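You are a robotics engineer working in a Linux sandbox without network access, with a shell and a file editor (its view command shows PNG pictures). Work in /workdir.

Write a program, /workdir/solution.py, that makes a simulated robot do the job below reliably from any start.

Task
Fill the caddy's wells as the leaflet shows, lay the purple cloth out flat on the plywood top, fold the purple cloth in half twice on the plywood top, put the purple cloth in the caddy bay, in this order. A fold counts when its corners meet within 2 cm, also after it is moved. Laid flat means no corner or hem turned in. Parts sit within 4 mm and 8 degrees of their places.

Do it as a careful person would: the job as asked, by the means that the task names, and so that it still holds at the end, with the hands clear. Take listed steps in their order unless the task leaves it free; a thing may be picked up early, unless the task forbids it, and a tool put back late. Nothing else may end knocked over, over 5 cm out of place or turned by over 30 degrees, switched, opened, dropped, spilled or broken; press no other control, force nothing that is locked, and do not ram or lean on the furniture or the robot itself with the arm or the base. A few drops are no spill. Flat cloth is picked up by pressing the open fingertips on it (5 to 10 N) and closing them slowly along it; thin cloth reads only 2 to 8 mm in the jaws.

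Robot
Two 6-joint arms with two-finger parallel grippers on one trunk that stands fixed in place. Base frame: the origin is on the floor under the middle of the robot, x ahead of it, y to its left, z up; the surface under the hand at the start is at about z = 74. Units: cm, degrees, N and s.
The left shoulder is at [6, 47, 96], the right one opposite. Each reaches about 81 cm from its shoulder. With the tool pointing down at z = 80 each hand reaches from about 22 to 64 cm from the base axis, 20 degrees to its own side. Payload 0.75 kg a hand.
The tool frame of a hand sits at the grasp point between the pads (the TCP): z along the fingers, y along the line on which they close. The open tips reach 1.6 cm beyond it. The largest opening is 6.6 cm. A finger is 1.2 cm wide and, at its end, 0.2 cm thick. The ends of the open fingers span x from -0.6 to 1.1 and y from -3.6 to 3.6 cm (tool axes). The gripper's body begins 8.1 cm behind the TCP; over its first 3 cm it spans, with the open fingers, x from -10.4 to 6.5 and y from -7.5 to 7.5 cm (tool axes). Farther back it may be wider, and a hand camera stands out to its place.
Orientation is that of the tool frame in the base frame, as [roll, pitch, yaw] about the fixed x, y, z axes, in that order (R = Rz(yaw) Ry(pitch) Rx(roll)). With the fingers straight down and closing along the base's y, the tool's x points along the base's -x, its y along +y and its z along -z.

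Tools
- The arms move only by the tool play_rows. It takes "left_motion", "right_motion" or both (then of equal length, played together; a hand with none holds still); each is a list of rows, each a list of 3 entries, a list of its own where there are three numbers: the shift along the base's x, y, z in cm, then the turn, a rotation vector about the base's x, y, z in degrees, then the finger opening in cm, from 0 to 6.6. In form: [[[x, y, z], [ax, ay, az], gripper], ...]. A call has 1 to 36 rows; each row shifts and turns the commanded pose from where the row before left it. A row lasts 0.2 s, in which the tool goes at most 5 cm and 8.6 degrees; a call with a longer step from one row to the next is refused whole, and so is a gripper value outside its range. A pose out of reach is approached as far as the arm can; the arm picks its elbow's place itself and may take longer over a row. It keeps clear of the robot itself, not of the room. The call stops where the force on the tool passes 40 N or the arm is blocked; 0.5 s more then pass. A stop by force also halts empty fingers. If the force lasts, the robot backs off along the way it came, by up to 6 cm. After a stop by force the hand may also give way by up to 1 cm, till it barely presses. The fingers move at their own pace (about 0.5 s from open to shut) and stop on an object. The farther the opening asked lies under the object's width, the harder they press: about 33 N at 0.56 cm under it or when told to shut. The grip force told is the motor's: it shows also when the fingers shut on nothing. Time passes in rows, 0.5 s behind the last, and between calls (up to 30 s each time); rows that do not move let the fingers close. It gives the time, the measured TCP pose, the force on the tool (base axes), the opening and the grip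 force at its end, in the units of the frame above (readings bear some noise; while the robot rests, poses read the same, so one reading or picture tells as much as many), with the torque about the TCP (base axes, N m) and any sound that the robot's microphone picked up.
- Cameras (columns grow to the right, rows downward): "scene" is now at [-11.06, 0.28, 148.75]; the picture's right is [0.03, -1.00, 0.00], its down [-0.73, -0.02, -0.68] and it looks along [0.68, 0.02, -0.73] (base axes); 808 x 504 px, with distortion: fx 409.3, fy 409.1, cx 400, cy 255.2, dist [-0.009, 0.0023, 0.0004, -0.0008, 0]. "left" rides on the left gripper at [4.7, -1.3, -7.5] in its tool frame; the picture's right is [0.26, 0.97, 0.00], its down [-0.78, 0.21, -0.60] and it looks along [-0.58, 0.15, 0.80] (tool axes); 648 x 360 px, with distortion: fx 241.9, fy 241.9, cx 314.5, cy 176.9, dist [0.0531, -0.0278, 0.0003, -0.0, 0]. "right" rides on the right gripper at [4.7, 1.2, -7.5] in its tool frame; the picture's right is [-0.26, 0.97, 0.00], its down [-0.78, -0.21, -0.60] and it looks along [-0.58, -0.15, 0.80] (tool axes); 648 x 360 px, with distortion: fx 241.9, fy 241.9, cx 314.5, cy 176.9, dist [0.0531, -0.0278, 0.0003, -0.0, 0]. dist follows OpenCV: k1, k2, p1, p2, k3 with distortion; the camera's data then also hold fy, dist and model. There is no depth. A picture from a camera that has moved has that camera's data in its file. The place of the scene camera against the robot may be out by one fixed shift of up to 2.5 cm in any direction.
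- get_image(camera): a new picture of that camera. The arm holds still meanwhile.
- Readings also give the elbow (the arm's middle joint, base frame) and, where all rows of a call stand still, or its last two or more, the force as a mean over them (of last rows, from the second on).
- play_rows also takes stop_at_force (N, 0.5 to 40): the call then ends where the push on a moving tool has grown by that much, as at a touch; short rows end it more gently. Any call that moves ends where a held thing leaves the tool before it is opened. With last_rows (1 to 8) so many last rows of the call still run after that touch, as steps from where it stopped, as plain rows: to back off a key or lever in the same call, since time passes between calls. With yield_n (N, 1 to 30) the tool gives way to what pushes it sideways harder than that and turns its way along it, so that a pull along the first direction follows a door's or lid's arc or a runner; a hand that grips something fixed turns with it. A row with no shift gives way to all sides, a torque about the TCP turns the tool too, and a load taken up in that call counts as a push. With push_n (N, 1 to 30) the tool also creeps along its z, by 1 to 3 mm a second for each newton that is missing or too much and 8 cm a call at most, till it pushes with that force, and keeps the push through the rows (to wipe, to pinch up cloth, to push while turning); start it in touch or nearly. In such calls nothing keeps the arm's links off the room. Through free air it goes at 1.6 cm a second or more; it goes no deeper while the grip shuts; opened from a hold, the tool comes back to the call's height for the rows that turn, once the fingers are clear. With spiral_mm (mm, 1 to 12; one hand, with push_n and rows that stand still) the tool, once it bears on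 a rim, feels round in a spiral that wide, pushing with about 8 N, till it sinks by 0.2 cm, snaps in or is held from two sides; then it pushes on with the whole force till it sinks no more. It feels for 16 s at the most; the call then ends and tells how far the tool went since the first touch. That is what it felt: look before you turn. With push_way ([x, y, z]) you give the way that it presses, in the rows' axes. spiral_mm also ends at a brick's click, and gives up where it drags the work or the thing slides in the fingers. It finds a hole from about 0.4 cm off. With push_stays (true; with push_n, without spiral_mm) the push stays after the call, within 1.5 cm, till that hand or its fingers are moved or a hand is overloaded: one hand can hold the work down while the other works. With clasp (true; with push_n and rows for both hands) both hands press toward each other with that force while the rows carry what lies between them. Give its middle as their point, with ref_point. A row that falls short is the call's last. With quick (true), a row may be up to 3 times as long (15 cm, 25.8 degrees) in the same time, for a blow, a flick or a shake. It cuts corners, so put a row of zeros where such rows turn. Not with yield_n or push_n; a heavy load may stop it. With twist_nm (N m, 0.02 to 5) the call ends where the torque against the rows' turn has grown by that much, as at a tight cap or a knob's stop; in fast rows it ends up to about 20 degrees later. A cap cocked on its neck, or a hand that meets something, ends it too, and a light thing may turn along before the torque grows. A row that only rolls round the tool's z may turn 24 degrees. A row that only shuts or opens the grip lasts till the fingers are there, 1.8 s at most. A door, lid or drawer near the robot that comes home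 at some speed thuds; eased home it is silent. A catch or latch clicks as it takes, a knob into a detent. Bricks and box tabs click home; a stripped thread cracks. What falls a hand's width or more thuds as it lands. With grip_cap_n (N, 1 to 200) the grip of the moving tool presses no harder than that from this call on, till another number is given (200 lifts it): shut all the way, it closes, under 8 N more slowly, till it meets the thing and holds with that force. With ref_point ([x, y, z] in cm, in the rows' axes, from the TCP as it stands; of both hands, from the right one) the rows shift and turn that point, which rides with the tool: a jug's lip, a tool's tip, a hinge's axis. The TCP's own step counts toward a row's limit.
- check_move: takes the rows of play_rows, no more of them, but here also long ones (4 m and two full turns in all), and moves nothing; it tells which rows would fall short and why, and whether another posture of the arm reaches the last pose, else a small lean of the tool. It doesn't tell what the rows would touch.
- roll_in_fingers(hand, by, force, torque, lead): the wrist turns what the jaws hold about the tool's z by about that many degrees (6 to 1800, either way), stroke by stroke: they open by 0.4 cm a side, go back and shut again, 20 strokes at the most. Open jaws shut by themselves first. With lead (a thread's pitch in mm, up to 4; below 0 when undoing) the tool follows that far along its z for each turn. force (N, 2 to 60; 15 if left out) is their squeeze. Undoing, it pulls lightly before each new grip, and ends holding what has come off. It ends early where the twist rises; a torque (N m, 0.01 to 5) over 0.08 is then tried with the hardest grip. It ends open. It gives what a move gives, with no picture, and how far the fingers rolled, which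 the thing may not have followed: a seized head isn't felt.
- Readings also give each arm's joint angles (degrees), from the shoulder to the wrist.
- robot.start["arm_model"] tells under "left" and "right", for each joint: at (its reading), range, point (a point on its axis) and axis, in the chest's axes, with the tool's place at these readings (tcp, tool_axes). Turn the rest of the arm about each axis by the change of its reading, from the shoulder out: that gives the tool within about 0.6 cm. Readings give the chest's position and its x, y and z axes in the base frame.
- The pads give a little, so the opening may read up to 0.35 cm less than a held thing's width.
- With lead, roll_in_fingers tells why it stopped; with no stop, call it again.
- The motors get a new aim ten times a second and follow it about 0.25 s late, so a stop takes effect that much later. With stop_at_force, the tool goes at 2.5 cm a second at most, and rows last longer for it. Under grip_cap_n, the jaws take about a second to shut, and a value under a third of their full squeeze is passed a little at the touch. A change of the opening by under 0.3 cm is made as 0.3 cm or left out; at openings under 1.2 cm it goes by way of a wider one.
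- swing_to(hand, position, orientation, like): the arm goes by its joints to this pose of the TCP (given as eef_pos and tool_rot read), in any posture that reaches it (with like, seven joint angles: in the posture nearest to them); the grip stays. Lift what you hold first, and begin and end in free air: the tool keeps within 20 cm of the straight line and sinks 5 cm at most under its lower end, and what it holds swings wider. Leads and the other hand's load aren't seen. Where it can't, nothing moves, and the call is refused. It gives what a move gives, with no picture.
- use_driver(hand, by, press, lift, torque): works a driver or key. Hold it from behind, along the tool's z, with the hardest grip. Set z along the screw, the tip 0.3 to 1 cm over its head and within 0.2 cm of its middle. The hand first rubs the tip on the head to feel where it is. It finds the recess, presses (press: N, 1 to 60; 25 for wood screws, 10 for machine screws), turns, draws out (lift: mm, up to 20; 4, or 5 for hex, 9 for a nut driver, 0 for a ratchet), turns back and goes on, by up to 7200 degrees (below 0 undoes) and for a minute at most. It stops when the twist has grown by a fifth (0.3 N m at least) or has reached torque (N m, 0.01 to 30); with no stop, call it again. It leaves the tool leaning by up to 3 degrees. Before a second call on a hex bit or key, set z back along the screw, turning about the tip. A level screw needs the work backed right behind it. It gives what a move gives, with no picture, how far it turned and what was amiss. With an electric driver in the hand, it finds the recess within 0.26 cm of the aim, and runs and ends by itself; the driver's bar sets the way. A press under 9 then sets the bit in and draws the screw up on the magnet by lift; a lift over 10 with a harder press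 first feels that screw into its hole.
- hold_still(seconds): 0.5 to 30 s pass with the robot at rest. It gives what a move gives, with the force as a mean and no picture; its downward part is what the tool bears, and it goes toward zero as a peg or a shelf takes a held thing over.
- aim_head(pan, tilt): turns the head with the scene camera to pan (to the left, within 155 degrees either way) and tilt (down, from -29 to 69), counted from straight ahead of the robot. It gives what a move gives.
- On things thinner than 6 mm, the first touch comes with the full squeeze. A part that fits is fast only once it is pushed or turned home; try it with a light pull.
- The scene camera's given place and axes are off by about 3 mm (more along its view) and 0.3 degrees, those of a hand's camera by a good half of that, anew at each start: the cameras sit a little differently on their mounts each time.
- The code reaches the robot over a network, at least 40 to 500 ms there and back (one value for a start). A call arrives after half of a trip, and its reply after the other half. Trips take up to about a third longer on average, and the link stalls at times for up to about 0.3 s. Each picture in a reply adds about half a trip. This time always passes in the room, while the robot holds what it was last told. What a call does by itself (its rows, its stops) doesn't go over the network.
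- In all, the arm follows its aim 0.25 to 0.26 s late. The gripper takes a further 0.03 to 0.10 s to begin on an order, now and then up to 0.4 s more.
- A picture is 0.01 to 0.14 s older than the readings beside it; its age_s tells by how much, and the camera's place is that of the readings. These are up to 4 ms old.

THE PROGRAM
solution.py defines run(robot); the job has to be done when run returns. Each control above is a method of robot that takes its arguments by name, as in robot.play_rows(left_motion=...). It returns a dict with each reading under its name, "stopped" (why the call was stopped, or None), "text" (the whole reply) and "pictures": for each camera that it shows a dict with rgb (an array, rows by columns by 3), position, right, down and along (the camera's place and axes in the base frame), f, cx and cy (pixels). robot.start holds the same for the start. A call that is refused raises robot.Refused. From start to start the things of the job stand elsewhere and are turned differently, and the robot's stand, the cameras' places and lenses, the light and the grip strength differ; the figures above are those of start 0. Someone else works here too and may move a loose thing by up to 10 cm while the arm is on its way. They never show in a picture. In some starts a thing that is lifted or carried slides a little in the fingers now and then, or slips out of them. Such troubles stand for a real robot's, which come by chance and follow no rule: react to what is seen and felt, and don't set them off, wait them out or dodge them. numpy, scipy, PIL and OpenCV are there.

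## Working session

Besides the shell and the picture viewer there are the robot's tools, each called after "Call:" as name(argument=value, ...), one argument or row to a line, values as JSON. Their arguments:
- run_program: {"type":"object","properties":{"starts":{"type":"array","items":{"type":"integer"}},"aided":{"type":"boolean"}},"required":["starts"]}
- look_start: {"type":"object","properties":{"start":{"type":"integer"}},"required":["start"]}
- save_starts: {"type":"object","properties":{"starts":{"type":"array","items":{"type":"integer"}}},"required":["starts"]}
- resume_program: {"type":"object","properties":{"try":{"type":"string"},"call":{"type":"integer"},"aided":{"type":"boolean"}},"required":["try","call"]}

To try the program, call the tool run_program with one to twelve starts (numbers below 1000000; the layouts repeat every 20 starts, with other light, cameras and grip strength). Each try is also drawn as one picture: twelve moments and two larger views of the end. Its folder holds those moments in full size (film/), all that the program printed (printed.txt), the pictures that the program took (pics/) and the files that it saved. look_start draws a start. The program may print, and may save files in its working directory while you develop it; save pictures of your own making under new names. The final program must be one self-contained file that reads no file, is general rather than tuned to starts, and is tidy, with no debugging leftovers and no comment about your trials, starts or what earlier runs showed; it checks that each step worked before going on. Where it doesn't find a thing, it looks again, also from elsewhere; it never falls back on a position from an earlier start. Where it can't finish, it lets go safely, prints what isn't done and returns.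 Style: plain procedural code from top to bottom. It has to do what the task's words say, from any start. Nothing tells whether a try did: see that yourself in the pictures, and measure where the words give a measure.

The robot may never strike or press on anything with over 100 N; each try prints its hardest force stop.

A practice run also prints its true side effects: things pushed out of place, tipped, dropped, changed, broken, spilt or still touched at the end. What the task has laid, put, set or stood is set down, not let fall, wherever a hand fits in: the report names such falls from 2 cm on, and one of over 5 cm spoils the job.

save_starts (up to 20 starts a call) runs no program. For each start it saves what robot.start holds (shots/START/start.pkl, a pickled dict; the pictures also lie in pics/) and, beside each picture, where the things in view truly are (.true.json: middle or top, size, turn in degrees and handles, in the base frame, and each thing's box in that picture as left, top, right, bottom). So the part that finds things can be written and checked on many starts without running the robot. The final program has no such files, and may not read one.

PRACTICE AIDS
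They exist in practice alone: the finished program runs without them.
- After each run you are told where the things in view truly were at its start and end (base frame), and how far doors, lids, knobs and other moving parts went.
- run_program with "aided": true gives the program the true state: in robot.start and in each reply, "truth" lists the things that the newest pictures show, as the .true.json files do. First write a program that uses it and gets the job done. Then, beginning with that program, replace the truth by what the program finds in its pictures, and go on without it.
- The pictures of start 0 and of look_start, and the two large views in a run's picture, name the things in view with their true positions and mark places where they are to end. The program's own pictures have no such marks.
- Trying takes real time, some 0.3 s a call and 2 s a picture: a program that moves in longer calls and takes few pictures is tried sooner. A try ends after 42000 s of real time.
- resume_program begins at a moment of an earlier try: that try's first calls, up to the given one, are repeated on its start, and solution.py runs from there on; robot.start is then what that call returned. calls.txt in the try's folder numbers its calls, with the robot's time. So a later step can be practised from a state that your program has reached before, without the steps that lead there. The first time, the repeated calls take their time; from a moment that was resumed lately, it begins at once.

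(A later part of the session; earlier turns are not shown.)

```bash
cd /workdir; cat src/motion.py; cat runs/040_start82/log.txt | cut -c1-260 | head -220
```

```text
# ------------------------------------------------------------------ moving

HANDS = ("left", "right")
PARK = {"left": np.array([28.0, 58.0, 106.0]), "right": np.array([28.0, -62.0, 106.0])}
FULL_OPEN, LONGEST_REACH = 6.6, 59.6
TIP = np.array([0.65, 0.0, 1.55])


def take_readings(job, reply):
    for hand in HANDS:
        pos, rot = reading(reply, hand)
        job[hand].update(read=(pos, rot), q=inverse(hand, pos, rot), opening=reply[hand + "_opening"],
                         force=np.array(reply[hand + "_contact_force"], float))
    job["time"] = reply["t"]


def new_job(robot):
    job = {"robot": robot, "table": 74.0, "light": {}, "loose": {}, "seated": set(), "leaflet": None}
    for hand in HANDS:
        pos, rot = reading(robot.start, hand)
        cam = camera_of(robot.start["pictures"][hand])
        job[hand] = {"grip": FULL_OPEN, "errors": np.zeros(len(ERROR_SPREAD)), "sightings": [],
                     "mount": (rot.T @ (cam["pos"] - pos), cam["axes"] @ rot)}
    take_readings(job, robot.start)
    for hand in HANDS:
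        forget_command(job, hand)
    return job


def tool_pose(job, hand):
    return true_pose(hand, job[hand]["errors"], job[hand]["q"])


def aimed_pose(job, hand):
    return true_pose(hand, job[hand]["errors"], inverse(hand, *job[hand]["aim"]))


def joints_at(job, hand, pos, rot):
    return joints_for(hand, job[hand]["errors"], np.asarray(pos, float), rot)


def joint_lead(q, slack):
    """How far beyond q the joints must be told to go, against their load and their friction; slack is the way each last turned."""
    dip, roll, bend = np.radians([q[1] + q[2] - 90, q[3], q[4]])
    on_elbow = 1.2 * np.cos(dip) + 0.23 * (np.cos(dip) * np.cos(bend) - np.sin(dip) * np.sin(bend) * np.cos(roll))
    on_shoulder = 0.68 * math.sin(math.radians(q[1] + ELBOW_OFFSET)) + on_elbow / 3
    return slack * [0.12, 0.12 + 0.72 * abs(on_shoulder), 0.32, 0.1, 0.15, 0.15] - [0, 1.3 * on_shoulder, 0.39 * on_elbow, 0, 0, 0]


def forget_command(job, hand):
    """Take the arm to be told to stay where it is, as it is after a stop."""
    arm, slack = job[hand], np.array([0.0, 1, 1, 0, 0, 0])
    arm.update(aim=arm["read"], slack=slack, lead=joint_lead(arm["q"], slack))


def led_rows(arm, hand, rows, moving):
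    """The rows to send so that the arm follows the given ones, each with the arm's state after it.

    A move gets one more row in front, which takes up the joints' friction."""
    aims = [arm["aim"]]
    for shift, turn, _ in rows:
        aims.append((aims[-1][0] + shift, rot_vec(turn) @ aims[-1][1]))
    joints = np.array([inverse(hand, *aim) for aim in aims])
    steps = [(k + 1, joints[k + 1] - joints[k], row[2]) for k, row in enumerate(rows)]
    slack, lead = arm["slack"], arm["lead"]
    command = forward(hand, joints[0] + lead)
    sent = []
    for k, turning, grip in [(0, *steps[0][1:])] * moving + steps:
        slack = np.clip(slack + turning / 0.05, -1, 1)
        lacking = (joint_lead(joints[k], slack) - lead) * moving
        for share in (1.0, 0.6, 0.3, 0.0):
            pos, rot = forward(hand, joints[k] + lead + share * lacking)
            shift, turn = pos - command[0], vec_rot(rot @ command[1].T)
            excess = max(np.linalg.norm(shift) / 4.97, np.linalg.norm(turn) / 8.55, 1.0)
            if excess == 1.0:
                break
        lead, command = lead + share * lacking, (pos, rot)
        sent.append(([(shift / excess).round(4).tolist(), (turn / excess).round(4).tolist(), float(grip)],
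                     {"aim": aims[k], "slack": slack, "lead": lead, "grip": grip}))
    return sent


def play_together(job, motions, **options):
    """Play rows on one or both hands and keep track of where they are aimed. Gives why it stopped early, or None."""
    moving = any(np.any(shift) or np.any(turn) for rows in motions.values() for shift, turn, _ in rows)
    sent = {hand: led_rows(job[hand], hand, rows, moving) for hand, rows in motions.items()}
    for first in range(0, len(next(iter(sent.values()))), 36):
        chunks = {hand: steps[first:first + 36] for hand, steps in sent.items()}
        reply = job["robot"].play_rows(**options, **{hand + "_motion": [row for row, _ in steps] for hand, steps in chunks.items()})
        take_readings(job, reply)
        job["text"] = reply["text"]  # DEV
        stopped = reply["stopped"] or ("out of reach" if "out of reach" in reply["text"] else None)
        for hand, steps in chunks.items():
            arm = job[hand]
            arm.update(steps[-1][1])
            if "push_n" in options:
                arm["aim"] = (at_height(arm["aim"][0], arm["read"][0][2]), arm["aim"][1])
            if stopped or np.linalg.norm(arm["aim"][0] - arm["read"][0]) > 6.0:
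                if not stopped: note("ASTRAY", hand, arm["aim"][0], arm["read"][0])  # DEV
                forget_command(job, hand)
        if stopped:
            note("STOPPED", list(motions), stopped[:90], [(tool_pose(job, h)[0].round(1), job[h]["force"]) for h in motions])
            return stopped
    return None


def play(job, hand, rows, **options):
    return play_together(job, {hand: rows}, **options)


def still_rows(grip, count):
    return [(np.zeros(3), np.zeros(3), grip)] * count


def leg_poses(hand, start_q, goal_q, count):
    """Poses along a straight line of the TCP, the tool turning as the joints would, kept within the arm's reach."""
    start, goal = forward(hand, start_q)[0], forward(hand, goal_q)[0]
    poses = []
    for share in np.arange(1, count + 1) / count:
        rot = forward(hand, start_q + (goal_q - start_q) * share)[1]
        pos = start + (goal - start) * share
        wrist = pos - rot[:, 2] * HAND_LENGTH - SHOULDER[hand]
        poses.append((pos - unit(wrist) * max(0.0, np.linalg.norm(wrist) - LONGEST_REACH), rot))
    return poses


def leg_rows(hand, aim, goal_q, count, grip):
    poses = [aim] + leg_poses(hand, inverse(hand, *aim), goal_q, count)
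    return [(b[0] - a[0], vec_rot(b[1] @ a[1].T), grip) for a, b in zip(poses, poses[1:])], poses[-1]


def move_together(job, paths, grips=None, step=4.0, turn=7.5, rest=0, **options):
    """Take one or both tools through lists of true poses, leg by leg, with at most step cm and turn degrees a row."""
    grips = {hand: job[hand]["grip"] for hand in paths} | (grips or {})
    aims = {hand: job[hand]["aim"] for hand in paths}
    motions = {hand: [] for hand in paths}
    for goals in zip(*paths.values()):
        joints = {hand: joints_at(job, hand, *goal) for hand, goal in zip(paths, goals)}
        count = 1
        while True:
            legs = {hand: leg_rows(hand, aims[hand], joints[hand], count, grips[hand]) for hand in paths}
            excess = max(max(np.linalg.norm(shift) / step, np.linalg.norm(swing) / turn)
                         for rows, _ in legs.values() for shift, swing, _ in rows)
            if excess <= 1.0 or count > 200:
                break
            count = max(count + 1, int(count * excess))
        for hand, (rows, aim) in legs.items():
            motions[hand] += rows
            aims[hand] = aim
    return play_together(job, {hand: rows + still_rows(grips[hand], rest) for hand, rows in motions.items()}, **options)


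def move(job, hand, poses, grip=None, **options):
    return move_together(job, {hand: poses}, None if grip is None else {hand: grip}, **options)


def set_grip(job, hand, grip, rows=2, **options):
    return play(job, hand, still_rows(grip, rows), **options)


def resync(job, hands, gain=1.0):
    """Count further moves from where the resting hands have got to, which takes out their lag."""
    for hand in hands:
        (pos, rot), (read_pos, read_rot) = job[hand]["aim"], job[hand]["read"]
        job[hand]["aim"] = (pos + gain * (read_pos - pos), rot_vec(gain * vec_rot(read_rot @ rot.T)) @ rot)


def arrive(job, poses, tolerance, tries=3, **options):
    """Bring the hands to these poses, correcting until they are within tolerance of them in the level."""
    for _ in range(tries):
        stopped = move_together(job, {hand: [pose] for hand, pose in poses.items()}, rest=2, **options)
        miss = max(np.linalg.norm((tool_pose(job, hand)[0] - pose[0])[:2]) for hand, pose in poses.items())
        note("arrive", [(tool_pose(job, hand)[0] - pose[0]).round(2).tolist() for hand, pose in poses.items()])
        resync(job, poses, 0.8)
        if miss < tolerance or stopped:
            break
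    return miss


def raised(pose, height):
    return pose[0] + height * UP, pose[1]


def backed(pose, distance):
    return pose[0] - distance * pose[1][:, 2], pose[1]


def run_up(job, hand, pose, onward):
    """A pose short of this one, from which every joint arrives turning the way that it will go on."""
    q = joints_at(job, hand, *pose)
    way = joints_at(job, hand, *onward) - q
    return true_pose(hand, job[hand]["errors"], q - np.where(way > -0.05, 1, -1) * np.maximum(np.abs(way), 0.4))


def withdraw(job, hand, poses, step=2.5):
    """Take the hand out into free air, and make sure that it has got there."""
    move(job, hand, poses, step=step, rest=2)
    short = np.linalg.norm(aimed_pose(job, hand)[0] - tool_pose(job, hand)[0])
    note("withdrawn", tool_pose(job, hand)[0] - aimed_pose(job, hand)[0])
    resync(job, [hand])
    if short > 0.6:
        move(job, hand, poses[-1:], rest=1)


def joint_path(job, hand, start, goal):
    """Poses from start to goal along which every joint turns evenly."""
    first, last = joints_at(job, hand, *start), joints_at(job, hand, *goal)
    probes = [forward(hand, first + (last - first) * share) for share in np.linspace(0, 1, 9)]
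    count = max(max(np.linalg.norm(b[0] - a[0]) / 4.2, np.linalg.norm(vec_rot(b[1] @ a[1].T)) / 7.6)
                for a, b in zip(probes, probes[1:])) * 8
    shares = np.linspace(0, 1, int(count) + 2)[1:]
    return [true_pose(hand, job[hand]["errors"], first + (last - first) * share) for share in shares]


def path_clearance(job, poses, points, without=None):
    placed = np.array([pos + points @ rot.T for pos, rot in poses])
    return np.minimum(clearance(job, placed, without), ground_clearance(job, placed)).min(1)


def path_margin(job, poses, points, without):
    """By how much a path keeps its distance from things: 2 cm, or less near its ends if they lie nearer."""
    poses = poses[:1] + [pose for a, b in zip(poses, poses[1:]) for pose in (((a[0] + b[0]) / 2, a[1]), b)]
    room = path_clearance(job, poses, points, without)
    places = np.array([pos for pos, _ in poses])
    wanted = [room[end] + 0.15 * np.linalg.norm(places - places[end], axis=1) for end in (0, -1)]
    return np.min(room + 0.15 - np.minimum(np.minimum(*wanted), 2.0))


def cross_to(job, hand, goal, grip=None, load=None, rest=0):
    """Take the hand to goal through free air, round or over what is in the way; load is a held part and its pose."""
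    points = hand_points(job[hand]["opening"] if load else FULL_OPEN)
    if load:
        points = np.vstack([points] + [load[1] + piece_corners(piece) @ load[2].T for piece in PARTS[load[0]]])
    start = aimed_pose(job, hand)
    halfway = true_pose(hand, job[hand]["errors"], (joints_at(job, hand, *start) + joints_at(job, hand, *goal)) / 2)
    best = (-np.inf,)
    for back, up, ends in ((0, 0, 0), (0, 2, 0), (0, 3, 2), (5, 3, 0), (4, 8, 4), (10, 4, 0), (10, 10, 7), (16, 8, 3)):
        middle = (np.maximum(halfway[0] + [-back, 0, up], [24, -np.inf, 0]), halfway[1])
        stops = [start] + [raised(start, ends)] * (ends > 0) + [middle] * (up > 0) + [raised(goal, ends)] * (ends > 0) + [goal]
        poses = [pose for a, b in zip(stops, stops[1:]) for pose in joint_path(job, hand, a, b)]
        margin = path_margin(job, [start] + poses, points, load and load[0]) - 0.01 * (back + up + ends)
        best = max(best, (margin, poses), key=lambda choice: choice[0])
        if margin > -0.05:
            break
    if up: note("cross", hand, back, up, best[0])  # DEV
    return move(job, hand, best[1], grip, step=4.8, turn=8.3, rest=rest)


def park(job, hand):
    pose = aimed_pose(job, hand)
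    if pose[0][2] < job["table"] + 12:
        move(job, hand, [backed(pose, 3), raised(backed(pose, 6), job["table"] + 8 - pose[0][2])])
    cross_to(job, hand, (PARK[hand], tool_rot(0)))


def hand_look(job, hand):
    """A new picture from the hand's camera, placed by what is known of the arm's errors."""
    arm = job[hand]
    cam = camera_of(job["robot"].get_image(camera=hand)["pictures"][hand])
    rot = cam["axes"].T @ arm["mount"][1]
    pos = cam["pos"] - rot @ arm["mount"][0]
    arm.update(read=(pos, rot), q=inverse(hand, pos, rot))
    cam.update(hidden=finger_mask(cam, pos, rot, arm["opening"]), q=arm["q"], hand=hand, light=job["light"].get(hand))
    return placed_camera(job, cam)


def placed_camera(job, cam):
    arm = job[cam["hand"]]
    pos, axes = true_camera(cam["hand"], arm["errors"], cam["q"], arm["mount"])
    return dict(cam, pos=pos, axes=axes)


def scene_look(job):
    cam = camera_of(job["robot"].get_image(camera="scene")["pictures"]["scene"])
    return dict(moved(cam, job["scene_error"]), light=job["light"].get("scene"))


def viewing_pose(job, hand, target, distance, rot):
    """The tool pose at which the hand's camera sees target clear of the fingers."""
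    eye = job[hand]["mount"][0]
    return np.asarray(target, float) - rot @ (unit([-0.3, -0.08 * eye[1], 0.95]) * distance + eye), rot
[3 462 6] SEE 0.98 41.66 0 open 0.99 top 75.9 [[55.3, 49.7, 74.1], [26.4, 48.0, 75.6], [26.9, 19.0, 74.1], [54.9, 21.1, 75.9]] sides [28.7, 29.0, 29.0, 28.1]
[5 465 9] corner [55.06, 48.24] -134.15 short 0.05 view 90.0 True
[5 465 9]    true A off 1.48 high 0.0 [0.24, 1.46]
[7 469 12] corner [25.23, 47.18] -41.97 short 1.42 view -60.0 True
[7 469 12]    true B off 1.43 high 1.5 [1.17, 0.82]
[7 469 12] FAULT 137.0 True
[7 469 12] tuck 137.0 [25.37, 47.66] 0.0 goal [45.0, 69.09]
[7 469 12] plan 2.68 [[(31+46j), (41+65j), (1-1j)], [(59+53j), (63+48j), (1-1j)], [(45+66j), (45+66j), (1-1j)]]
[10 479 26] slid [0.54, -0.22, 0.3]
[13 484 33] SEE 0.98 0 -1 open 0.99 top 75.9 [[63.5, 55.7, 74.1], [38.4, 70.1, 75.3], [22.9, 46.0, 74.1], [47.4, 32.1, 75.9]] sides [28.6, 29.0, 28.7, 28.2]
[13 484 33] tuck 104.0 [37.66, 70.14] 0.0 goal [45.0, 69.09]
[13 484 33] plan 0.87 [[(60+54j), (63+49j), (1-0j)], [(63+49j), (63+49j), (1-0j)], [(36+57j), (36+57j), (1-0j)]]
[16 491 41] slid [0.13, 0.53, 0.13]
[19 497 47] SEE 0.96 0 -1 open 0.97 top 75.9 [[66.6, 50.4, 74.3], [45.0, 69.4, 75.3], [24.8, 48.5, 74.1], [46.7, 31.1, 75.9]] sides [27.8, 28.8, 29.1, 28.0]
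[19 497 47] tuck 93.0 [44.18, 69.57] 0.0 goal [45.0, 69.09]
[21 501 50] corner [44.28, 69.59] -87.28 short 0.15 view 165.0 True
[21 501 50]    true B off 0.74 high 1.2 [0.72, -0.19]
[21 501 50] edge 0.2 0.03 26
[25 510 70] shoved [-1.0, 0.56, 0.0] [-0.43, -0.35] [1.09, -1.81, -0.08]
[27 510 73] FLAPS over left tip [44.6, 72.3, 74.3] hold 3.97 A[21.3, -11.7, 0.0] B[0.7, 5.7, -5.2] C[-20.6, -10.7, 0.0] D[-0.5, -30.3, 1.8] top 75.9
[32 523 91] arrive [[0.03, -0.09, 0.03]]
[35 527 98] CURLING outer [44.33, 0.76, -0.65] force [10.8, 12.0, 0.7] corner [0.67, 3.21, -5.2] edge err -0.71
[37 530 105] CURLING outer [44.43, 0.48, -1.69] force [8.1, 10.8, 8.6] corner [-0.53, 1.21, -2.0] edge err -0.71
[41 539 122] slid [0.62, 0.3, 0.17]
[44 545 128] SEE 0.99 41.64 0 open 1.0 top 75.2 [[65.5, 48.3, 74.1], [45.2, 69.3, 74.1], [23.6, 49.6, 74.1], [43.6, 29.9, 75.2]] sides [28.6, 29.2, 29.2, 28.1]
[46 548 130] corner [45.82, 69.92] -92.62 short 0.55 view 75.0 True
[46 548 130]    true B off 0.89 high 0.0 [-0.63, -0.63]
[48 551 132] corner [23.92, 49.29] -1.14 short 0.24 view -45.0 True
[48 551 132]    true C off 0.45 high 0.0 [-0.33, 0.3]
[50 557 136] corner [43.51, 27.64] 87.1 short 1.53 view 90.0 True
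[50 557 136]    true D off 2.25 high 1.1 [0.07, 2.25]
[50 557 136] FAULT 268.0 False
[50 557 136] tuck 268.0 [43.92, 28.11] 0.0 goal [45.0, 69.09]
[50 557 137] plan 61.7 [[(45+32j), (29+20j), (1-0j)], [(46+50j), (68+49j), -1j], [(48+56j), (62+68j), (-0-1j)]]
[53 568 148] slid [1.49, 0.21, 0.18]
[56 574 153] SEE 0.97 0 -1 open 1.0 top 75.3 [[55.5, 24.7, 74.1], [46.4, 52.5, 74.1], [18.4, 44.0, 74.1], [28.1, 17.9, 75.3]] sides [28.3, 29.3, 29.3, 27.9]
[56 574 153] tuck 242.0 [27.15, 16.11] 0.0 goal [45.0, 69.09]
[56 574 153] plan 39.34 [[(46+49j), (71+46j), (1-1j)], [(40+35j), (31+46j), -1j], [(50+61j), (67+63j), (-0-1j)]]
[59 583 165] STOPPED ['left'] stopped in row 17 (left hand): the force on the tool passed its limit at 46 N (the reading [(array([68.1, 46.5, 75.7]), array([-2.6, -0.3,  0.3]))]
[59 583 165] slid [-3.38, 0.14, 0.03]
[62 588 169] SEE 0.98 0 -1 open 1.0 top 75.3 [[61.3, 21.8, 74.1], [65.9, 50.2, 74.1], [37.2, 56.0, 74.1], [33.7, 28.1, 75.3]] sides [28.3, 28.8, 29.3, 28.1]
[62 588 169] tuck 215.0 [32.18, 26.94] 0.0 goal [45.0, 69.09]
[62 588 170] plan 24.48 [[(38+50j), (39+65j), (1-0j)], [(50+34j), (35+25j), (1-1j)], [(46+59j), (70+58j), (-0-1j)]]
[65 596 181] slid [0.26, -0.02, 0.3]
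[68 600 186] SEE 0.96 0 -1 open 0.98 top 75.3 [[51.4, 30.5, 74.1], [65.1, 55.4, 74.1], [40.2, 70.9, 74.1], [27.9, 45.9, 75.3]] sides [28.1, 28.4, 29.3, 27.9]
[68 600 186] tuck 195.0 [25.69, 45.34] 0.0 goal [45.0, 69.09]
[68 600 187] plan 10.24 [[(51+34j), (29+22j), (1-1j)], [(46+53j), (70+53j), -1j], [(39+42j), (31+50j), (-0-1j)]]
[71 610 199] slid [1.34, -0.53, 0.23]
[74 615 206] SEE 0.94 0 -1 open 0.96 top 75.6 [[28.1, 18.5, 74.2], [54.6, 27.9, 74.1], [46.2, 55.8, 74.1], [20.9, 45.0, 75.3]] sides [27.5, 28.1, 29.1, 27.5]
[74 615 206] tuck 153.0 [18.38, 46.91] 0.0 goal [45.0, 69.09]
[74 615 207] plan 3.1 [[(45+53j), (70+47j), (1-1j)], [(41+44j), (34+54j), -1j], [(63+48j), (63+48j), -1j]]
[77 624 218] slid [0.42, 0.23, 0.15]
[80 630 223] SEE 0.94 0 -1 open 0.97 top 75.7 [[33.3, 34.4, 74.1], [58.4, 22.8, 74.1], [72.6, 48.4, 74.1], [46.8, 58.9, 75.3]] sides [28.0, 27.7, 29.3, 27.9]
[80 630 223] tuck 109.0 [46.16, 61.55] 0.0 goal [45.0, 69.09]
[80 630 224] plan 1.71 [[(40+43j), (32+54j), (1-0j)], [(45+34j), (45+34j), (1-0j)], [(45+65j), (45+65j), (1-0j)]]
[83 638 234] slid [1.03, -0.43, 0.3]
[86 642 239] SEE 0.98 0 -1 open 0.99 top 75.3 [[24.1, 48.0, 74.1], [44.3, 27.2, 74.1], [65.8, 46.7, 74.1], [45.9, 65.9, 75.3]] sides [28.2, 29.0, 29.0, 27.7]
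[86 642 239] tuck 88.0 [45.84, 68.65] 0.0 goal [45.0, 69.09]
[88 646 242] corner [46.31, 68.79] -93.67 short 1.17 view 165.0 True
[88 646 242]    true D off 2.92 high 1.2 [-0.42, -2.89]
[88 646 242] edge 0.2 0.03 28
[92 656 256] shoved [-0.91, 0.73, 0.0] [-0.47, -0.31] [1.28, -2.19, -0.96]
[94 656 259] FLAPS over left tip [46.9, 72.2, 74.3] hold 3.97 A[-21.7, -12.0, 0.0] B[-1.8, -32.9, 0.0] C[20.0, -13.1, 0.0] D[-0.2, 4.0, -4.1] top 75.0
[99 668 277] arrive [[-0.01, -0.01, -0.08]]
[102 671 283] CURLING outer [46.39, 0.75, -0.68] force [11.8, 11.8, 1.9] corner [-0.1, 1.9, -3.5] edge err 0.3
[104 674 290] CURLING outer [46.51, 0.46, -1.74] force [9.1, 9.9, 7.7] corner [-0.62, 0.1, -2.1] edge err 0.3
[108 684 306] slid [0.46, 0.43, 0.15]
[111 689 311] SEE 0.99 41.63 0 open 1.0 top 74.9 [[25.5, 49.0, 74.1], [45.6, 27.8, 74.1], [67.2, 48.1, 74.1], [46.7, 69.1, 74.6]] sides [29.2, 29.2, 29.6, 29.4]
[113 693 313] corner [47.67, 69.38] -93.1 short 0.3 view 60.0 True
[113 693 313]    true D off 1.02 high 0.5 [-0.98, -0.28]
[115 696 316] corner [25.02, 49.0] -0.93 short 0.77 view -90.0 True
[115 696 316]    true A off 0.47 high 0.0 [0.47, -0.0]
[117 700 319] corner [45.76, 27.34] 88.35 short 0.56 view 90.0 True
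[117 700 319]    true B off 0.48 high 0.0 [-0.17, 0.45]
[117 700 319] FAULT None False
[117 700 319] lack 0.0 0.0 (array([46.5336186 , 48.85746903]), np.float64(43.0))
[117 700 319] place [12.34, 20.46] 43.0 237.96 42.29 9
[117 700 319] plan 3.94 [[(47+33j), (32+20j), (1-0j)], [(35+20j), (27+16j), (1-1j)], [(21+40j), (21+40j), (1-1j)]]
[120 712 332] slid [1.55, 0.02, 0.21]
[123 717 338] SEE 0.99 41.57 0 open 1.0 top 75.1 [[20.8, 43.6, 74.1], [29.8, 16.0, 74.1], [57.9, 24.6, 74.1], [48.7, 52.5, 74.6]] sides [29.3, 29.0, 29.4, 29.4]
[125 721 340] corner [49.52, 52.77] -117.89 short 0.47 view 75.0 True
[125 721 340]    true D off 0.87 high 0.5 [-0.83, -0.27]
[126 724 342] STOPPED ['left'] out of reach [(array([17.5, 53.5, 91.4]), array([10. ,  9.5,  0.9]))]
[127 724 342] corner [21.21, 44.24] -28.97 short 0.43 view -30.0 True
[127 724 342]    true A off 0.77 high 0.0 [-0.42, -0.64]
[129 729 346] corner [58.13, 24.34] 151.36 short 0.22 view 90.0 True
[129 729 346]    true C off 0.35 high 0.0 [-0.24, 0.25]
[131 733 349] corner [29.42, 15.34] 64.47 short 0.86 view 90.0 True
[131 733 349]    true B off 0.75 high 0.0 [0.36, 0.66]
[131 733 349] FAULT 242.0 True
[131 733 349] tuck 242.0 [29.62, 16.02] 0.0 goal [45.0, 69.09]
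[131 733 350] plan 45.06 [[(48+50j), (70+44j), (1-1j)], [(47+55j), (65+69j), -1j], [(61+39j), (61+39j), -1j]]
[134 747 363] STOPPED ['left'] stopped in row 14 (left hand): the force on the tool passed its limit at 51 N (the reading [(array([69.3, 44.6, 75.7]), array([-8.8, -0.1,  0.2]))]
[134 747 363] slid [-0.74, 0.33, 0.03]
[137 752 367] SEE 0.98 0 -1 open 1.0 top 74.8 [[36.6, 54.1, 74.1], [31.0, 25.3, 74.1], [59.8, 19.5, 74.1], [65.1, 47.8, 74.8]] sides [29.2, 29.3, 29.4, 28.8]
[137 752 367] tuck 213.0 [30.84, 25.55] 0.0 goal [45.0, 69.09]
[137 752 367] plan 20.11 [[(38+52j), (48+69j), (1-1j)], [(49+33j), (27+26j), -1j], [(46+53j), (67+57j), (-0-1j)]]
[140 760 380] slid [0.17, -0.57, 0.27]
[143 765 386] SEE 0.96 0 -1 open 0.97 top 75.3 [[47.8, 71.1, 74.1], [29.0, 49.6, 74.1], [50.1, 29.5, 74.1], [69.0, 51.3, 74.8]] sides [29.0, 28.6, 29.1, 28.9]
[143 765 386] tuck 182.0 [28.67, 49.96] 0.0 goal [45.0, 69.09]
[143 765 387] plan 9.47 [[(64+49j), (70+40j), (1-0j)], [(51+28j), (27+30j), -1j], [(34+55j), (45+66j), (-0-1j)]]
[146 774 397] slid [0.99, 1.6, 0.1]
[149 780 403] SEE 0.98 0 -1 open 0.99 top 74.9 [[59.7, 66.9, 74.1], [35.6, 50.3, 74.1], [52.2, 26.0, 74.1], [75.7, 42.4, 74.8]] sides [29.3, 29.3, 29.4, 28.7]
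[149 780 403] tuck 169.0 [35.69, 50.68] 0.0 goal [45.0, 69.09]
[149 780 403] plan 5.98 [[(53+29j), (27+28j), (1-1j)], [(32+53j), (44+66j), -1j], [(29+46j), (29+46j), -1j]]
[152 790 417] slid [1.2, -0.36, 0.25]
[155 795 423] SEE 0.96 0 -1 open 0.97 top 75.4 [[58.0, 51.5, 74.1], [29.7, 53.9, 74.1], [25.8, 25.3, 74.1], [54.3, 22.6, 74.8]] sides [29.1, 28.4, 28.9, 28.6]
[155 795 423] tuck 128.0 [29.33, 55.03] 0.0 goal [45.0, 69.09]
[155 795 423] plan 1.96 [[(33+52j), (45+68j), (1-1j)], [(48+38j), (49+34j), (1-1j)], [(46+64j), (46+64j), (1-1j)]]
[158 804 434] slid [0.56, -0.18, 0.28]
[161 808 439] SEE 0.99 0 -1 open 1.0 top 75.0 [[65.7, 53.4, 74.1], [43.0, 71.5, 74.1], [24.4, 49.4, 74.1], [47.0, 30.9, 74.8]] sides [29.3, 29.0, 28.9, 29.2]
[161 808 439] tuck 95.0 [43.52, 72.3] 0.0 goal [45.0, 69.09]
[163 812 441] corner [43.47, 72.76] -84.86 short 0.98 view 165.0 True
[163 812 441]    true B off 1.36 high 0.0 [-0.48, -1.27]
[163 812 441] edge 0.1 0.03 24
[167 821 458] shoved [-0.99, 0.72, 0.0] [-0.41, -0.34] [1.05, -2.2, -0.44]
[169 821 462] FLAPS over left tip [43.7, 72.2, 74.3] hold 3.97 A[20.8, -12.3, 0.0] B[-0.1, 2.6, -5.8] C[-20.7, -12.9, 0.0] D[0.2, -33.0, 0.7] top 75.0
[174 833 478] arrive [[-0.05, -0.06, -0.1]]
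[177 837 485] CURLING outer [43.6, 0.61, -0.65] force [11.0, 11.6, 0.5] corner [-0.41, 0.6, -5.3] edge err 0.2
[179 840 492] CURLING outer [43.67, 0.31, -1.72] force [7.9, 9.5, 7.5] corner [-0.88, -0.0, -1.9] edge err 0.2
[183 850 507] slid [0.47, 0.36, 0.16]
[186 855 512] SEE 1.0 41.33 0 open 1.0 top 75.0 [[64.3, 49.4, 74.1], [42.8, 68.8, 74.1], [22.8, 47.4, 74.1], [44.4, 27.8, 74.7]] sides [29.4, 29.0, 29.3, 29.2]
[188 858 514] corner [43.59, 69.4] -89.23 short 0.56 view 60.0 True
[188 858 514]    true B off 1.00 high 0.0 [-0.8, -0.6]
[190 861 517] corner [22.91, 47.46] 2.15 short 0.27 view -60.0 True
[190 861 517]    true C off 0.13 high 0.0 [-0.12, -0.06]
[192 866 520] corner [44.31, 27.22] 92.23 short 0.52 view 90.0 True
[192 866 520]    true D off 0.58 high 0.6 [0.08, 0.58]
[192 866 520] FAULT None False
[192 866 520] lack 0.0 0.0 (array([43.83209809, 48.56548767]), np.float64(-43.0))
[192 866 520] place [9.64, 20.17] -43.0 235.62 42.29 11
[192 866 520] plan 5.01 [[(45+31j), (29+20j), (1-0j)], [(53+27j), (52+21j), (1-1j)], [(31+19j), (27+16j), (1-1j)]]
[195 877 532] slid [1.33, -0.27, 0.25]
[198 883 538] SEE 0.97 40.63 0 open 1.0 top 75.1 [[55.4, 25.9, 74.1], [45.5, 53.3, 74.1], [17.9, 43.6, 74.0], [28.2, 16.5, 74.7]] sides [28.8, 29.1, 29.3, 29.0]
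[200 886 540] corner [46.42, 53.78] -116.44 short 0.74 view 75.0 True
[200 886 540]    true B off 1.05 high 0.0 [-0.93, -0.49]
[202 890 543] corner [55.36, 25.47] 152.67 short 0.27 view 90.0 True
[202 890 543]    true A off 0.42 high 0.0 [0.03, 0.42]
[204 894 546] corner [27.08, 16.77] 62.37 short 0.54 view 90.0 True
[204 894 546]    true D off 1.15 high 0.6 [1.11, -0.28]
[204 894 546] FAULT None False
[204 894 546] lack 0.0 0.0 (array([36.74942698, 35.0318828 ]), np.float64(19.0))
[204 894 546] place [2.56, 6.64] 19.0 250.81 42.29 13
[204 894 546] plan 2.58 [[(53+27j), (52+21j), (1-0j)], [(31+19j), (27+16j), (1-0j)], [(34+16j), (34+16j), (1-0j)]]
[207 905 555] slid [0.46, 0.49, 0.07]
[208 906 558] FLAT None
[208 906 558] GAPS flat [28.7, 28.9, 28.2, 29.2, 41.6, 39.7] [[54.5, 19.5, 74.1], [50.2, 47.9, 74.1], [21.2, 44.4, 74.1], [26.5, 16.0, 74.7]] top 75.3
```

```bash
cd /workdir; cat src/fill.py
```

```text
# -------------------------------------------------------- filling the wells

LEAFLET_STEPS = (("tin", "blue", "green"), ("red", "teal"), ("white", "orange"))
SURVEY_VIEWS = (((30.0, -22.0, 106.0), -20), ((30.0, -55.0, 106.0), 25))
PART_GRIP, WELL_DEPTH = 32, CADDY_HEIGHT - BAY_FLOOR
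NUDGES = np.array([(0, 0), (0, 0), (0.22, 0), (-0.22, 0), (0, 0.2), (0, -0.2)])


def survey(job):
    """Look over the top with the right hand and the head, and find the caddy and all parts that are not seated."""
    cams = []
    for pos, azimuth in SURVEY_VIEWS:
        cross_to(job, "right", (np.array(pos), tool_rot(azimuth, 4)), FULL_OPEN, rest=1)
        cams.append(hand_look(job, "right"))
    cams.append(scene_look(job))
    track_caddy(job, cams[-1])
    search_parts(job, cams, [name for name in PARTS if name not in job["seated"]])
    for name, pose in list(job["loose"].items()):
        if np.linalg.norm((pose[0] - well_pose(job, name)[0])[:2]) < 2.5 and not check_well(job, name):
            job["loose"][name] = pose
    note("survey", {name: part_error(job, name, *pose) for name, pose in job["loose"].items()})  # DEV


def with_parts_hidden(job, cam, caddy, load=None):
    """The camera with what the parts cover marked as hidden, if the caddy stands there."""
    hidden = cam["hidden"].copy() if "hidden" in cam else np.zeros(cam["rgb"].shape[:2], np.uint8)
    held = {load[0]: load_pose(job, load)} if load else {}
    for name, pose in (part_poses(dict(job, caddy=caddy)) | held).items():
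        blot_part(hidden, cam, name, *pose, 4 if "hand" in cam else 1)
    return dict(cam, hidden=hidden)


def track_caddy(job, cam):
    """Follow the caddy in a scene picture, wherever it has been pushed to. Gives whether it was seen."""
    def fit_from(caddy):
        return fit_caddy(with_parts_hidden(job, cam, caddy), caddy, [1e-3] * 6 + [1, 1, 3], (3, 2, 2))

    _, caddy, _, count, share = fit_from(job["caddy"])
    if share < 0.7 or count < 80:
        starts = (job["caddy"], nudged_caddy(cam, job["caddy"], 2.4, 1.3), search_caddy(cam, job["table"]))
        _, caddy, _, count, share = max(map(fit_from, starts), key=lambda fit: fit[3] * fit[4])
    note("track caddy", caddy["pos"] - job["caddy"]["pos"], caddy["yaw"], count, share)
    seen = count >= 80 and share > 0.55
    if seen and (np.linalg.norm(caddy["pos"] - job["caddy"]["pos"]) > 0.5 or abs(caddy["yaw"] - job["caddy"]["yaw"]) > 1.5):
        job["caddy"] = caddy
    return seen


def sight_caddy(job, cam, load=None):
    """Follow the caddy in a hand's picture. Gives the camera as it stands against the caddy, or None if that isn't seen."""
    def fit_from(caddy):
        return fit_caddy(with_parts_hidden(job, cam, caddy, load), caddy, [0.15] * 2 + [0.25] + [0.35] * 3 + [0.4, 0.4, 1.0])

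    starts = (job["caddy"], nudged_caddy(with_parts_hidden(job, cam, job["caddy"], load), job["caddy"], 1.4, 2.2))
    fits = [fit_from(start) for start in starts]
    fitted, caddy, _, count, share = fits[int(fits[1][3] * fits[1][4] > 1.15 * fits[0][3] * fits[0][4])]
    note("sight", [(f[3], round(f[4], 2)) for f in fits], "caddy moved", caddy["pos"] - job["caddy"]["pos"], caddy["yaw"], "cam", fitted["pos"] - cam["pos"])
    if count < 35 or share < 0.55:
        return None
    job["caddy"] = caddy
    return fitted


def in_view(cam, name, pos, rot):
    """Whether most of a part at this pose would show in the picture."""
    corners = pos + np.vstack([piece_corners(piece) for piece in PARTS[name]]) @ rot.T
    return np.mean(visible(cam, project(cam, corners)) & ((corners - cam["pos"]) @ cam["axes"][2] > 4)) > 0.85


def neighbours_in_place(job, cam, name):
    """Check the loose parts round this one against the picture; False if one of them is not where it was."""
    for other, pose in list(job["loose"].items()):
        near = other != name and np.linalg.norm(pose[0] - job["loose"][name][0]) < 16
        if near and in_view(behind_others(job, cam, other, pose[0]), other, *pose):
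            found = refine_part(job, cam, other, *pose, 1.2)
            if found is None and colour_shares(colour_classes(cam), cam, other, *pose)[1] < 0.5:
                return False
            job["loose"][other] = found or pose
    return True


def look_down_at(job, pos, tilts):
    """The right hand's picture of a part that stands at pos, taken from over all parts at the first of these tilts that is in reach."""
    tools = [tool_rot(heading(pos - SHOULDER["right"]) + swing, tilt) for tilt in tilts for swing in (0, -25, 25)]
    views = [viewing_pose(job, "right", pos + 5 * UP, distance, tool) for distance in (21, 24) for tool in tools]
    cross_to(job, "right", max(views, key=lambda view: min(0, joint_margin(joints_at(job, "right", *view)))
                               + min(0, view[0][2] - job["table"] - CARRY_HEIGHT - 2) + min(0, view[0][0] - 24)), FULL_OPEN, rest=1)
    return hand_look(job, "right")


def checked_plan(job, name):
    """A plan for the part, or None; if the hand is to come too low to see how the part is turned, it looks from above first."""
    plan, pose = plan_transfer(job, name), job["loose"][name]
    if plan and part_symmetry(name) and grasp_pose(pose, plan["grasp"])[1][2, 2] > -0.75:
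        pose = refine_part(job, look_down_at(job, pose[0], (10, 20, 30)), name, *pose, 1.8)
        if pose is None:
            return None
        job["loose"][name] = pose
        plan = plan_transfer(job, name)
    return plan


def approach_part(job, name):
    """Plan a grasp and bring the open hand just short of it, checking the part's place on the way. Gives the plan."""
    for _ in range(3):
        plan = checked_plan(job, name)
        if plan is None:
            return None
        before = job["loose"][name]
        tool = grasp_pose(before, plan["grasp"])
        hover = hover_distance(job, tool, tool[0][2] - 1.6)
        cross_to(job, "right", backed(tool, hover), FULL_OPEN, rest=1)
        cam = hand_look(job, "right")
        pose = refine_part(job, cam, name, *before, 1.8)
        if pose is None or not neighbours_in_place(job, cam, name):
            return None
        job["loose"][name] = pose
        if np.linalg.norm(pose[0] - before[0]) < 1.0 and np.linalg.norm(vec_rot(pose[1] @ before[1].T)) < 10:
            break
    plan["width"] = grasp_width(name, plan["grasp"][0], plan["grasp"][2])
    opening = min(plan["width"] + 2 * PICK_SLACK, FULL_OPEN)
    tool = grasp_pose(pose, plan["grasp"])
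    short = next((d for d in np.arange(1.0, hover, 0.5)
                  if part_distance(name, *pose, backed(tool, d)[0] + tool[1] @ TIP) > 0.8), hover)
    for _ in range(3):
        arrive(job, {"right": backed(tool, short)}, 0.3, 2, grips={"right": opening}, step=3.0)
        pose = refine_part(job, hand_look(job, "right"), name, *pose, 0.7)
        if pose is None:
            withdraw(job, "right", [backed(tool, hover)])
            return None
        job["loose"][name] = pose
        tool = grasp_pose(pose, plan["grasp"])
        if np.linalg.norm((tool_pose(job, "right")[0] - backed(tool, short)[0]) @ tool[1][:, :2]) < 0.35:
            break
    note("approached", name, part_error(job, name, *pose))  # DEV
    return plan


def take_part(job, name, plan):
    """Close the fingers on the part and lift it. Gives the load: the part's name and its pose in the tool's axes."""
    pose = job["loose"][name]
    tool = grasp_pose(pose, plan["grasp"])
    stopped = move(job, "right", [tool], step=1.3, rest=2)
    pos, rot = tool_pose(job, "right")
    note("at grasp", (pos - tool[0]) @ tool[1], job["right"]["force"])
    if not stopped and np.linalg.norm(pos - tool[0]) > 0.35:
        resync(job, ["right"], 0.7)
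        move(job, "right", [tool], rest=2)
        pos, rot = tool_pose(job, "right")
        note("at grasp", (pos - tool[0]) @ tool[1], job["right"]["force"])
    if not stopped and np.linalg.norm(pos - tool[0]) < 0.9:
        set_grip(job, "right", 0.0, 2, grip_cap_n=PART_GRIP)
        note("closed", job["right"]["opening"], plan["width"])
        if -0.6 < job["right"]["opening"] - plan["width"] < 0.35:
            held = grasp_pose((np.zeros(3), np.eye(3)), plan["grasp"])
            load = (name, -held[1].T @ held[0] + (tool[0] - pos) @ rot * [1, 0, 1], held[1].T)
            del job["loose"][name]
            withdraw(job, "right", [raised(tool, 3), raised(tool, CARRY_HEIGHT)], step=3.0)
            return load
        set_grip(job, "right", min(plan["width"] + 2 * PICK_SLACK, FULL_OPEN))
    withdraw(job, "right", [backed(tool, hover_distance(job, tool, tool[0][2] - 1.6))])
    return None


def carrying_pose(load, pose):
    """The tool's pose at which the load has this pose."""
    rot = pose[1] @ load[2].T
    return pose[0] - rot @ load[1], rot


def load_pose(job, load):
    pos, rot = tool_pose(job, "right")
    return pos + rot @ load[1], rot @ load[2]


def measure_load(job, cam, load, knocked=False):
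    """The load's pose in the fingers. It is taken to have slid, or swung after a knock, only where the picture clearly says so."""
    name, foot, axes = load
    pos, rot = tool_pose(job, "right")
    ahead = unit(np.cross([0, 1, 0], axes[:, 2]))
    frame = np.stack([ahead, np.cross(axes[:, 2], ahead), axes[:, 2]], 1)
    own = dict(cam, pos=((cam["pos"] - pos) @ rot - foot) @ frame, axes=cam["axes"] @ rot @ frame)
    pivot = float((PAD - foot) @ axes[:, 2])
    spin = 3.0 if part_symmetry(name) and pivot > PARTS[name][0][2] and axes[2, 2] < -0.9 else 0.3

    def fit_from(slide, swing, doubt):
        spread = [0.13 * doubt, 0.1, 0.18 * doubt, 0.2, 5.0 if swing else 0.25, spin]
        return fit_part(own, name, np.zeros(3), frame.T @ axes, spread, (7, 4, 3, 2), pivot, [0, 0, slide, 0, swing, 0])

    fit = fit_from(0, 0, 1)
    if fit[3] < 0.75:
        other = max((fit_from(slide, swing, 2.5) for slide in (-1.3, -0.9, -0.5, 0, 0.5) for swing in (0, -12, -5, 5, 12)[:1 + 4 * knocked]),
                    key=lambda found: found[3] - 0.006 * np.linalg.norm(vec_rot(found[1] @ axes.T @ frame)))
        note("load slipped?", fit[2:], other[2:], other[0], vec_rot(other[1] @ axes.T @ frame))
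        fit = other if other[3] > max(fit[3] + 0.16, 0.6) and other[2] > fit[2] else fit
    note("load", name, fit[0], vec_rot(fit[1] @ axes.T @ frame), fit[2:], part_error(job, name, pos + rot @ (foot + frame @ fit[0]), rot @ frame @ fit[1]))
    return (name, foot + frame @ fit[0], frame @ fit[1]) if fit[2] >= 20 and fit[3] > 0.45 else load


def blended(old, new, apart):
    """The mean of two sightings of a pose, or the new one if they are too far apart to be of the same."""
    if np.linalg.norm((new[0] - old[0])[:2]) > apart or abs(new[0][2] - old[0][2]) > 2 * apart:
        return new
    return (old[0] + new[0]) / 2, rot_vec(vec_rot(new[1] @ old[1].T) / 2) @ old[1]


def still_held(job, plan):
    return abs(job["right"]["opening"] - plan["width"]) < 0.7


def well_in_view(job, cam, load, plan):
    """The pose that the load is to have in its well, as the arm has to aim for it; None if the caddy isn't seen."""
    fitted = sight_caddy(job, cam, load)
    if fitted is None:
        return None
    pos, rot = well_pose(job, load[0])
    turn = cam["axes"].T @ fitted["axes"]
    rim = cam["pos"] + turn @ (pos + WELL_DEPTH * UP - fitted["pos"])
    return rim - WELL_DEPTH * UP, rot_z(heading(turn @ rot[:, 0]) + plan["turn"])


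def carry_to(job, load, goal):
    """Carry the load high up to where the camera has goal in view."""
    above = raised(carrying_pose(load, goal), CARRY_HEIGHT + job["table"] - goal[0][2])
    back = above[1][:, 2] * [1, 1, 0] / above[1][2, 2] * CARRY_HEIGHT
    views = [(above[0] + share * back, above[1]) for share in (1.0, 0.7, 0.4, 0.0)]
    cross_to(job, "right", max(views, key=lambda view: min(0, joint_margin(joints_at(job, "right", *view)))), load=load, rest=2)
    resync(job, ["right"])


def sink(job, poses):
    """Lower the hand through these poses. Gives by how much it has stayed above the last."""
    move(job, "right", poses, step=0.7, rest=2)
    return tool_pose(job, "right")[0][2] - poses[-1][0][2]


def insert_part(job, load, plan, goal):
    """Bring the load over its well, line it up by the camera and lower it in, feeling round for the well if it is stopped.

    Gives whether it is in, and the load."""
    def tool_at(height):
        return carrying_pose(load, (goal[0] + aside + height * UP, goal[1]))

    across = unit(carrying_pose(load, goal)[1][:, 1] * [1, 1, 0])
    inward = unit((SHOULDER["right"] - goal[0]) * [1, 1, 0])
    aside, misses = 0.05 * inward, 0
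    way = [tool_at(CARRY_HEIGHT - BAY_FLOOR)]
    for _ in range(len(NUDGES) + 3):
        entry = tool_at(WELL_DEPTH + 1.0)
        move(job, "right", way + [run_up(job, "right", entry, raised(entry, -2))], step=3.0)
        move(job, "right", [entry], step=1.1, rest=2)
        if not still_held(job, plan):
            break
        cam = hand_look(job, "right")
        resync(job, ["right"])
        load = (load[0], *blended(load[1:], measure_load(job, cam, load, misses > 0)[1:], 0.15))
        goal = blended(goal, well_in_view(job, cam, load, plan) or goal, 0.25)
        pos, rot = load_pose(job, load)
        miss, skew = pos - goal[0] - aside - WELL_DEPTH * UP, vec_rot(rot @ goal[1].T)
        note("entry", miss, skew, "true", well_error(job, load[0]))
        way = []
        if np.linalg.norm(miss[:2]) > 0.35 or miss[2] < 0.45 or np.linalg.norm(skew[:3 if part_symmetry(load[0]) else 2]) > 2:
            continue
        above = sink(job, [tool_at(WELL_DEPTH + 0.35), tool_at(WELL_DEPTH - 0.75)])
        note("in by 0.8?", above, job["right"]["force"], "true", well_error(job, load[0]))
        if 0.2 < above < 0.5:
            above = sink(job, [tool_at(WELL_DEPTH - 1.3)]) - 0.3
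            note("in by 1.3?", above, job["right"]["force"], "true", well_error(job, load[0]))
        if above < 0.45 and still_held(job, plan):
            above = sink(job, [tool_at(0.1)])
            note("down?", above, job["right"]["force"], "true", well_error(job, load[0]))
            if above < 1.2:
                return True, load
        way, misses = [tool_at(WELL_DEPTH + 1.6)], misses + 1
        if misses == len(NUDGES):
            break
        aside = 0.05 * inward + NUDGES[misses] @ np.array([np.cross(UP, across), across])
    withdraw(job, "right", [tool_at(CARRY_HEIGHT - BAY_FLOOR)])
    return False, load


def set_down(job, load, goal):
    """Set the load down on the top or in the bay."""
    tool = carrying_pose(load, goal)
    move(job, "right", [raised(tool, CARRY_HEIGHT + job["table"] - goal[0][2]), raised(tool, 2.0)], step=3.0, rest=2)
    resync(job, ["right"])
    sink(job, [raised(carrying_pose(measure_load(job, hand_look(job, "right"), load), goal), -0.25)])


def release_part(job, plan):
    """Open the fingers a little and draw back along them."""
    set_grip(job, "right", min(plan["width"] + 2 * PLACE_SLACK, FULL_OPEN))
    tool = aimed_pose(job, "right")
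    hover = hover_distance(job, tool, tool[0][2] - 1.6)
    withdraw(job, "right", [backed(tool, 0.3 * hover), backed(tool, hover)])


def is_seated(job, cam, name):
    """Whether the picture shows the part upright and down in its well."""
    fitted = sight_caddy(job, cam) or cam
    pos, rot = well_pose(job, name)
    cam = behind_others(job, dict(cam, pos=fitted["pos"], axes=fitted["axes"]), name, pos)
    count, share = fit_part(cam, name, pos, rot, [0.15, 0.15, 0.25, 1, 1, 1], (5, 3, 2), 1.5, above=pos[2] + WELL_DEPTH + 0.4)[2:]
    note("seated?", name, count, share, "true", well_error(job, name))
    return count >= 15 and share > 0.62


def check_well(job, name):
    """Look at a part's well from close by, and count the part as seated if it is."""
    job["loose"].pop(name, None)
    job["seated"].add(name)
    if not is_seated(job, look_down_at(job, well_pose(job, name)[0], (25, 35, 45)), name):
        job["seated"].discard(name)
    return name in job["seated"]


def transfer_part(job, name):
    """One go at a part: into its well, or to the bay for a better grasp. False if things were not as expected."""
    plan = approach_part(job, name)
    origin = job["loose"].get(name)
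    load = plan and take_part(job, name, plan)
    if not load:
        return False
    goal = None
    for _ in range(2 if plan["spot"] is None else 0):
        pos, rot = well_pose(job, name)
        carry_to(job, load, (pos, rot @ rot_z(plan["turn"])))
        if not still_held(job, plan):
            break
        cam = hand_look(job, "right")
        load = measure_load(job, cam, load)
        goal = well_in_view(job, cam, load, plan)
        if goal is None and track_caddy(job, scene_look(job)) and np.linalg.norm(well_pose(job, name)[0] - pos) < 0.5:
            goal = (pos, rot @ rot_z(plan["turn"]))
        if goal:
            break
    inserted, load = insert_part(job, load, plan, goal) if goal else (False, load)
    if inserted:
        job["seated"].add(name)
        release_part(job, plan)
        return is_seated(job, hand_look(job, "right"), name) or check_well(job, name)
    goal = origin if plan["spot"] is None else (plan["spot"], rot_z(plan["turn"]))
    if still_held(job, plan):
        carry_to(job, load, goal)
    if not still_held(job, plan):
        set_grip(job, "right", FULL_OPEN)
        return False
    set_down(job, measure_load(job, hand_look(job, "right"), load, plan["spot"] is None), goal)
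    release_part(job, plan)
    job["loose"][name] = goal
    return True


def fill_wells(job):
    """Put the parts into their wells in the leaflet's order."""
    survey(job)
    for name in [name for step in LEAFLET_STEPS for name in step]:
        for _ in range(5):
            if name in job["seated"]:
                break
            if job["time"] > DEV_LIMIT: return False  # DEV
            if name not in job["loose"] or not transfer_part(job, name):
                survey(job)
    return len(job["seated"]) == len(PARTS)
```

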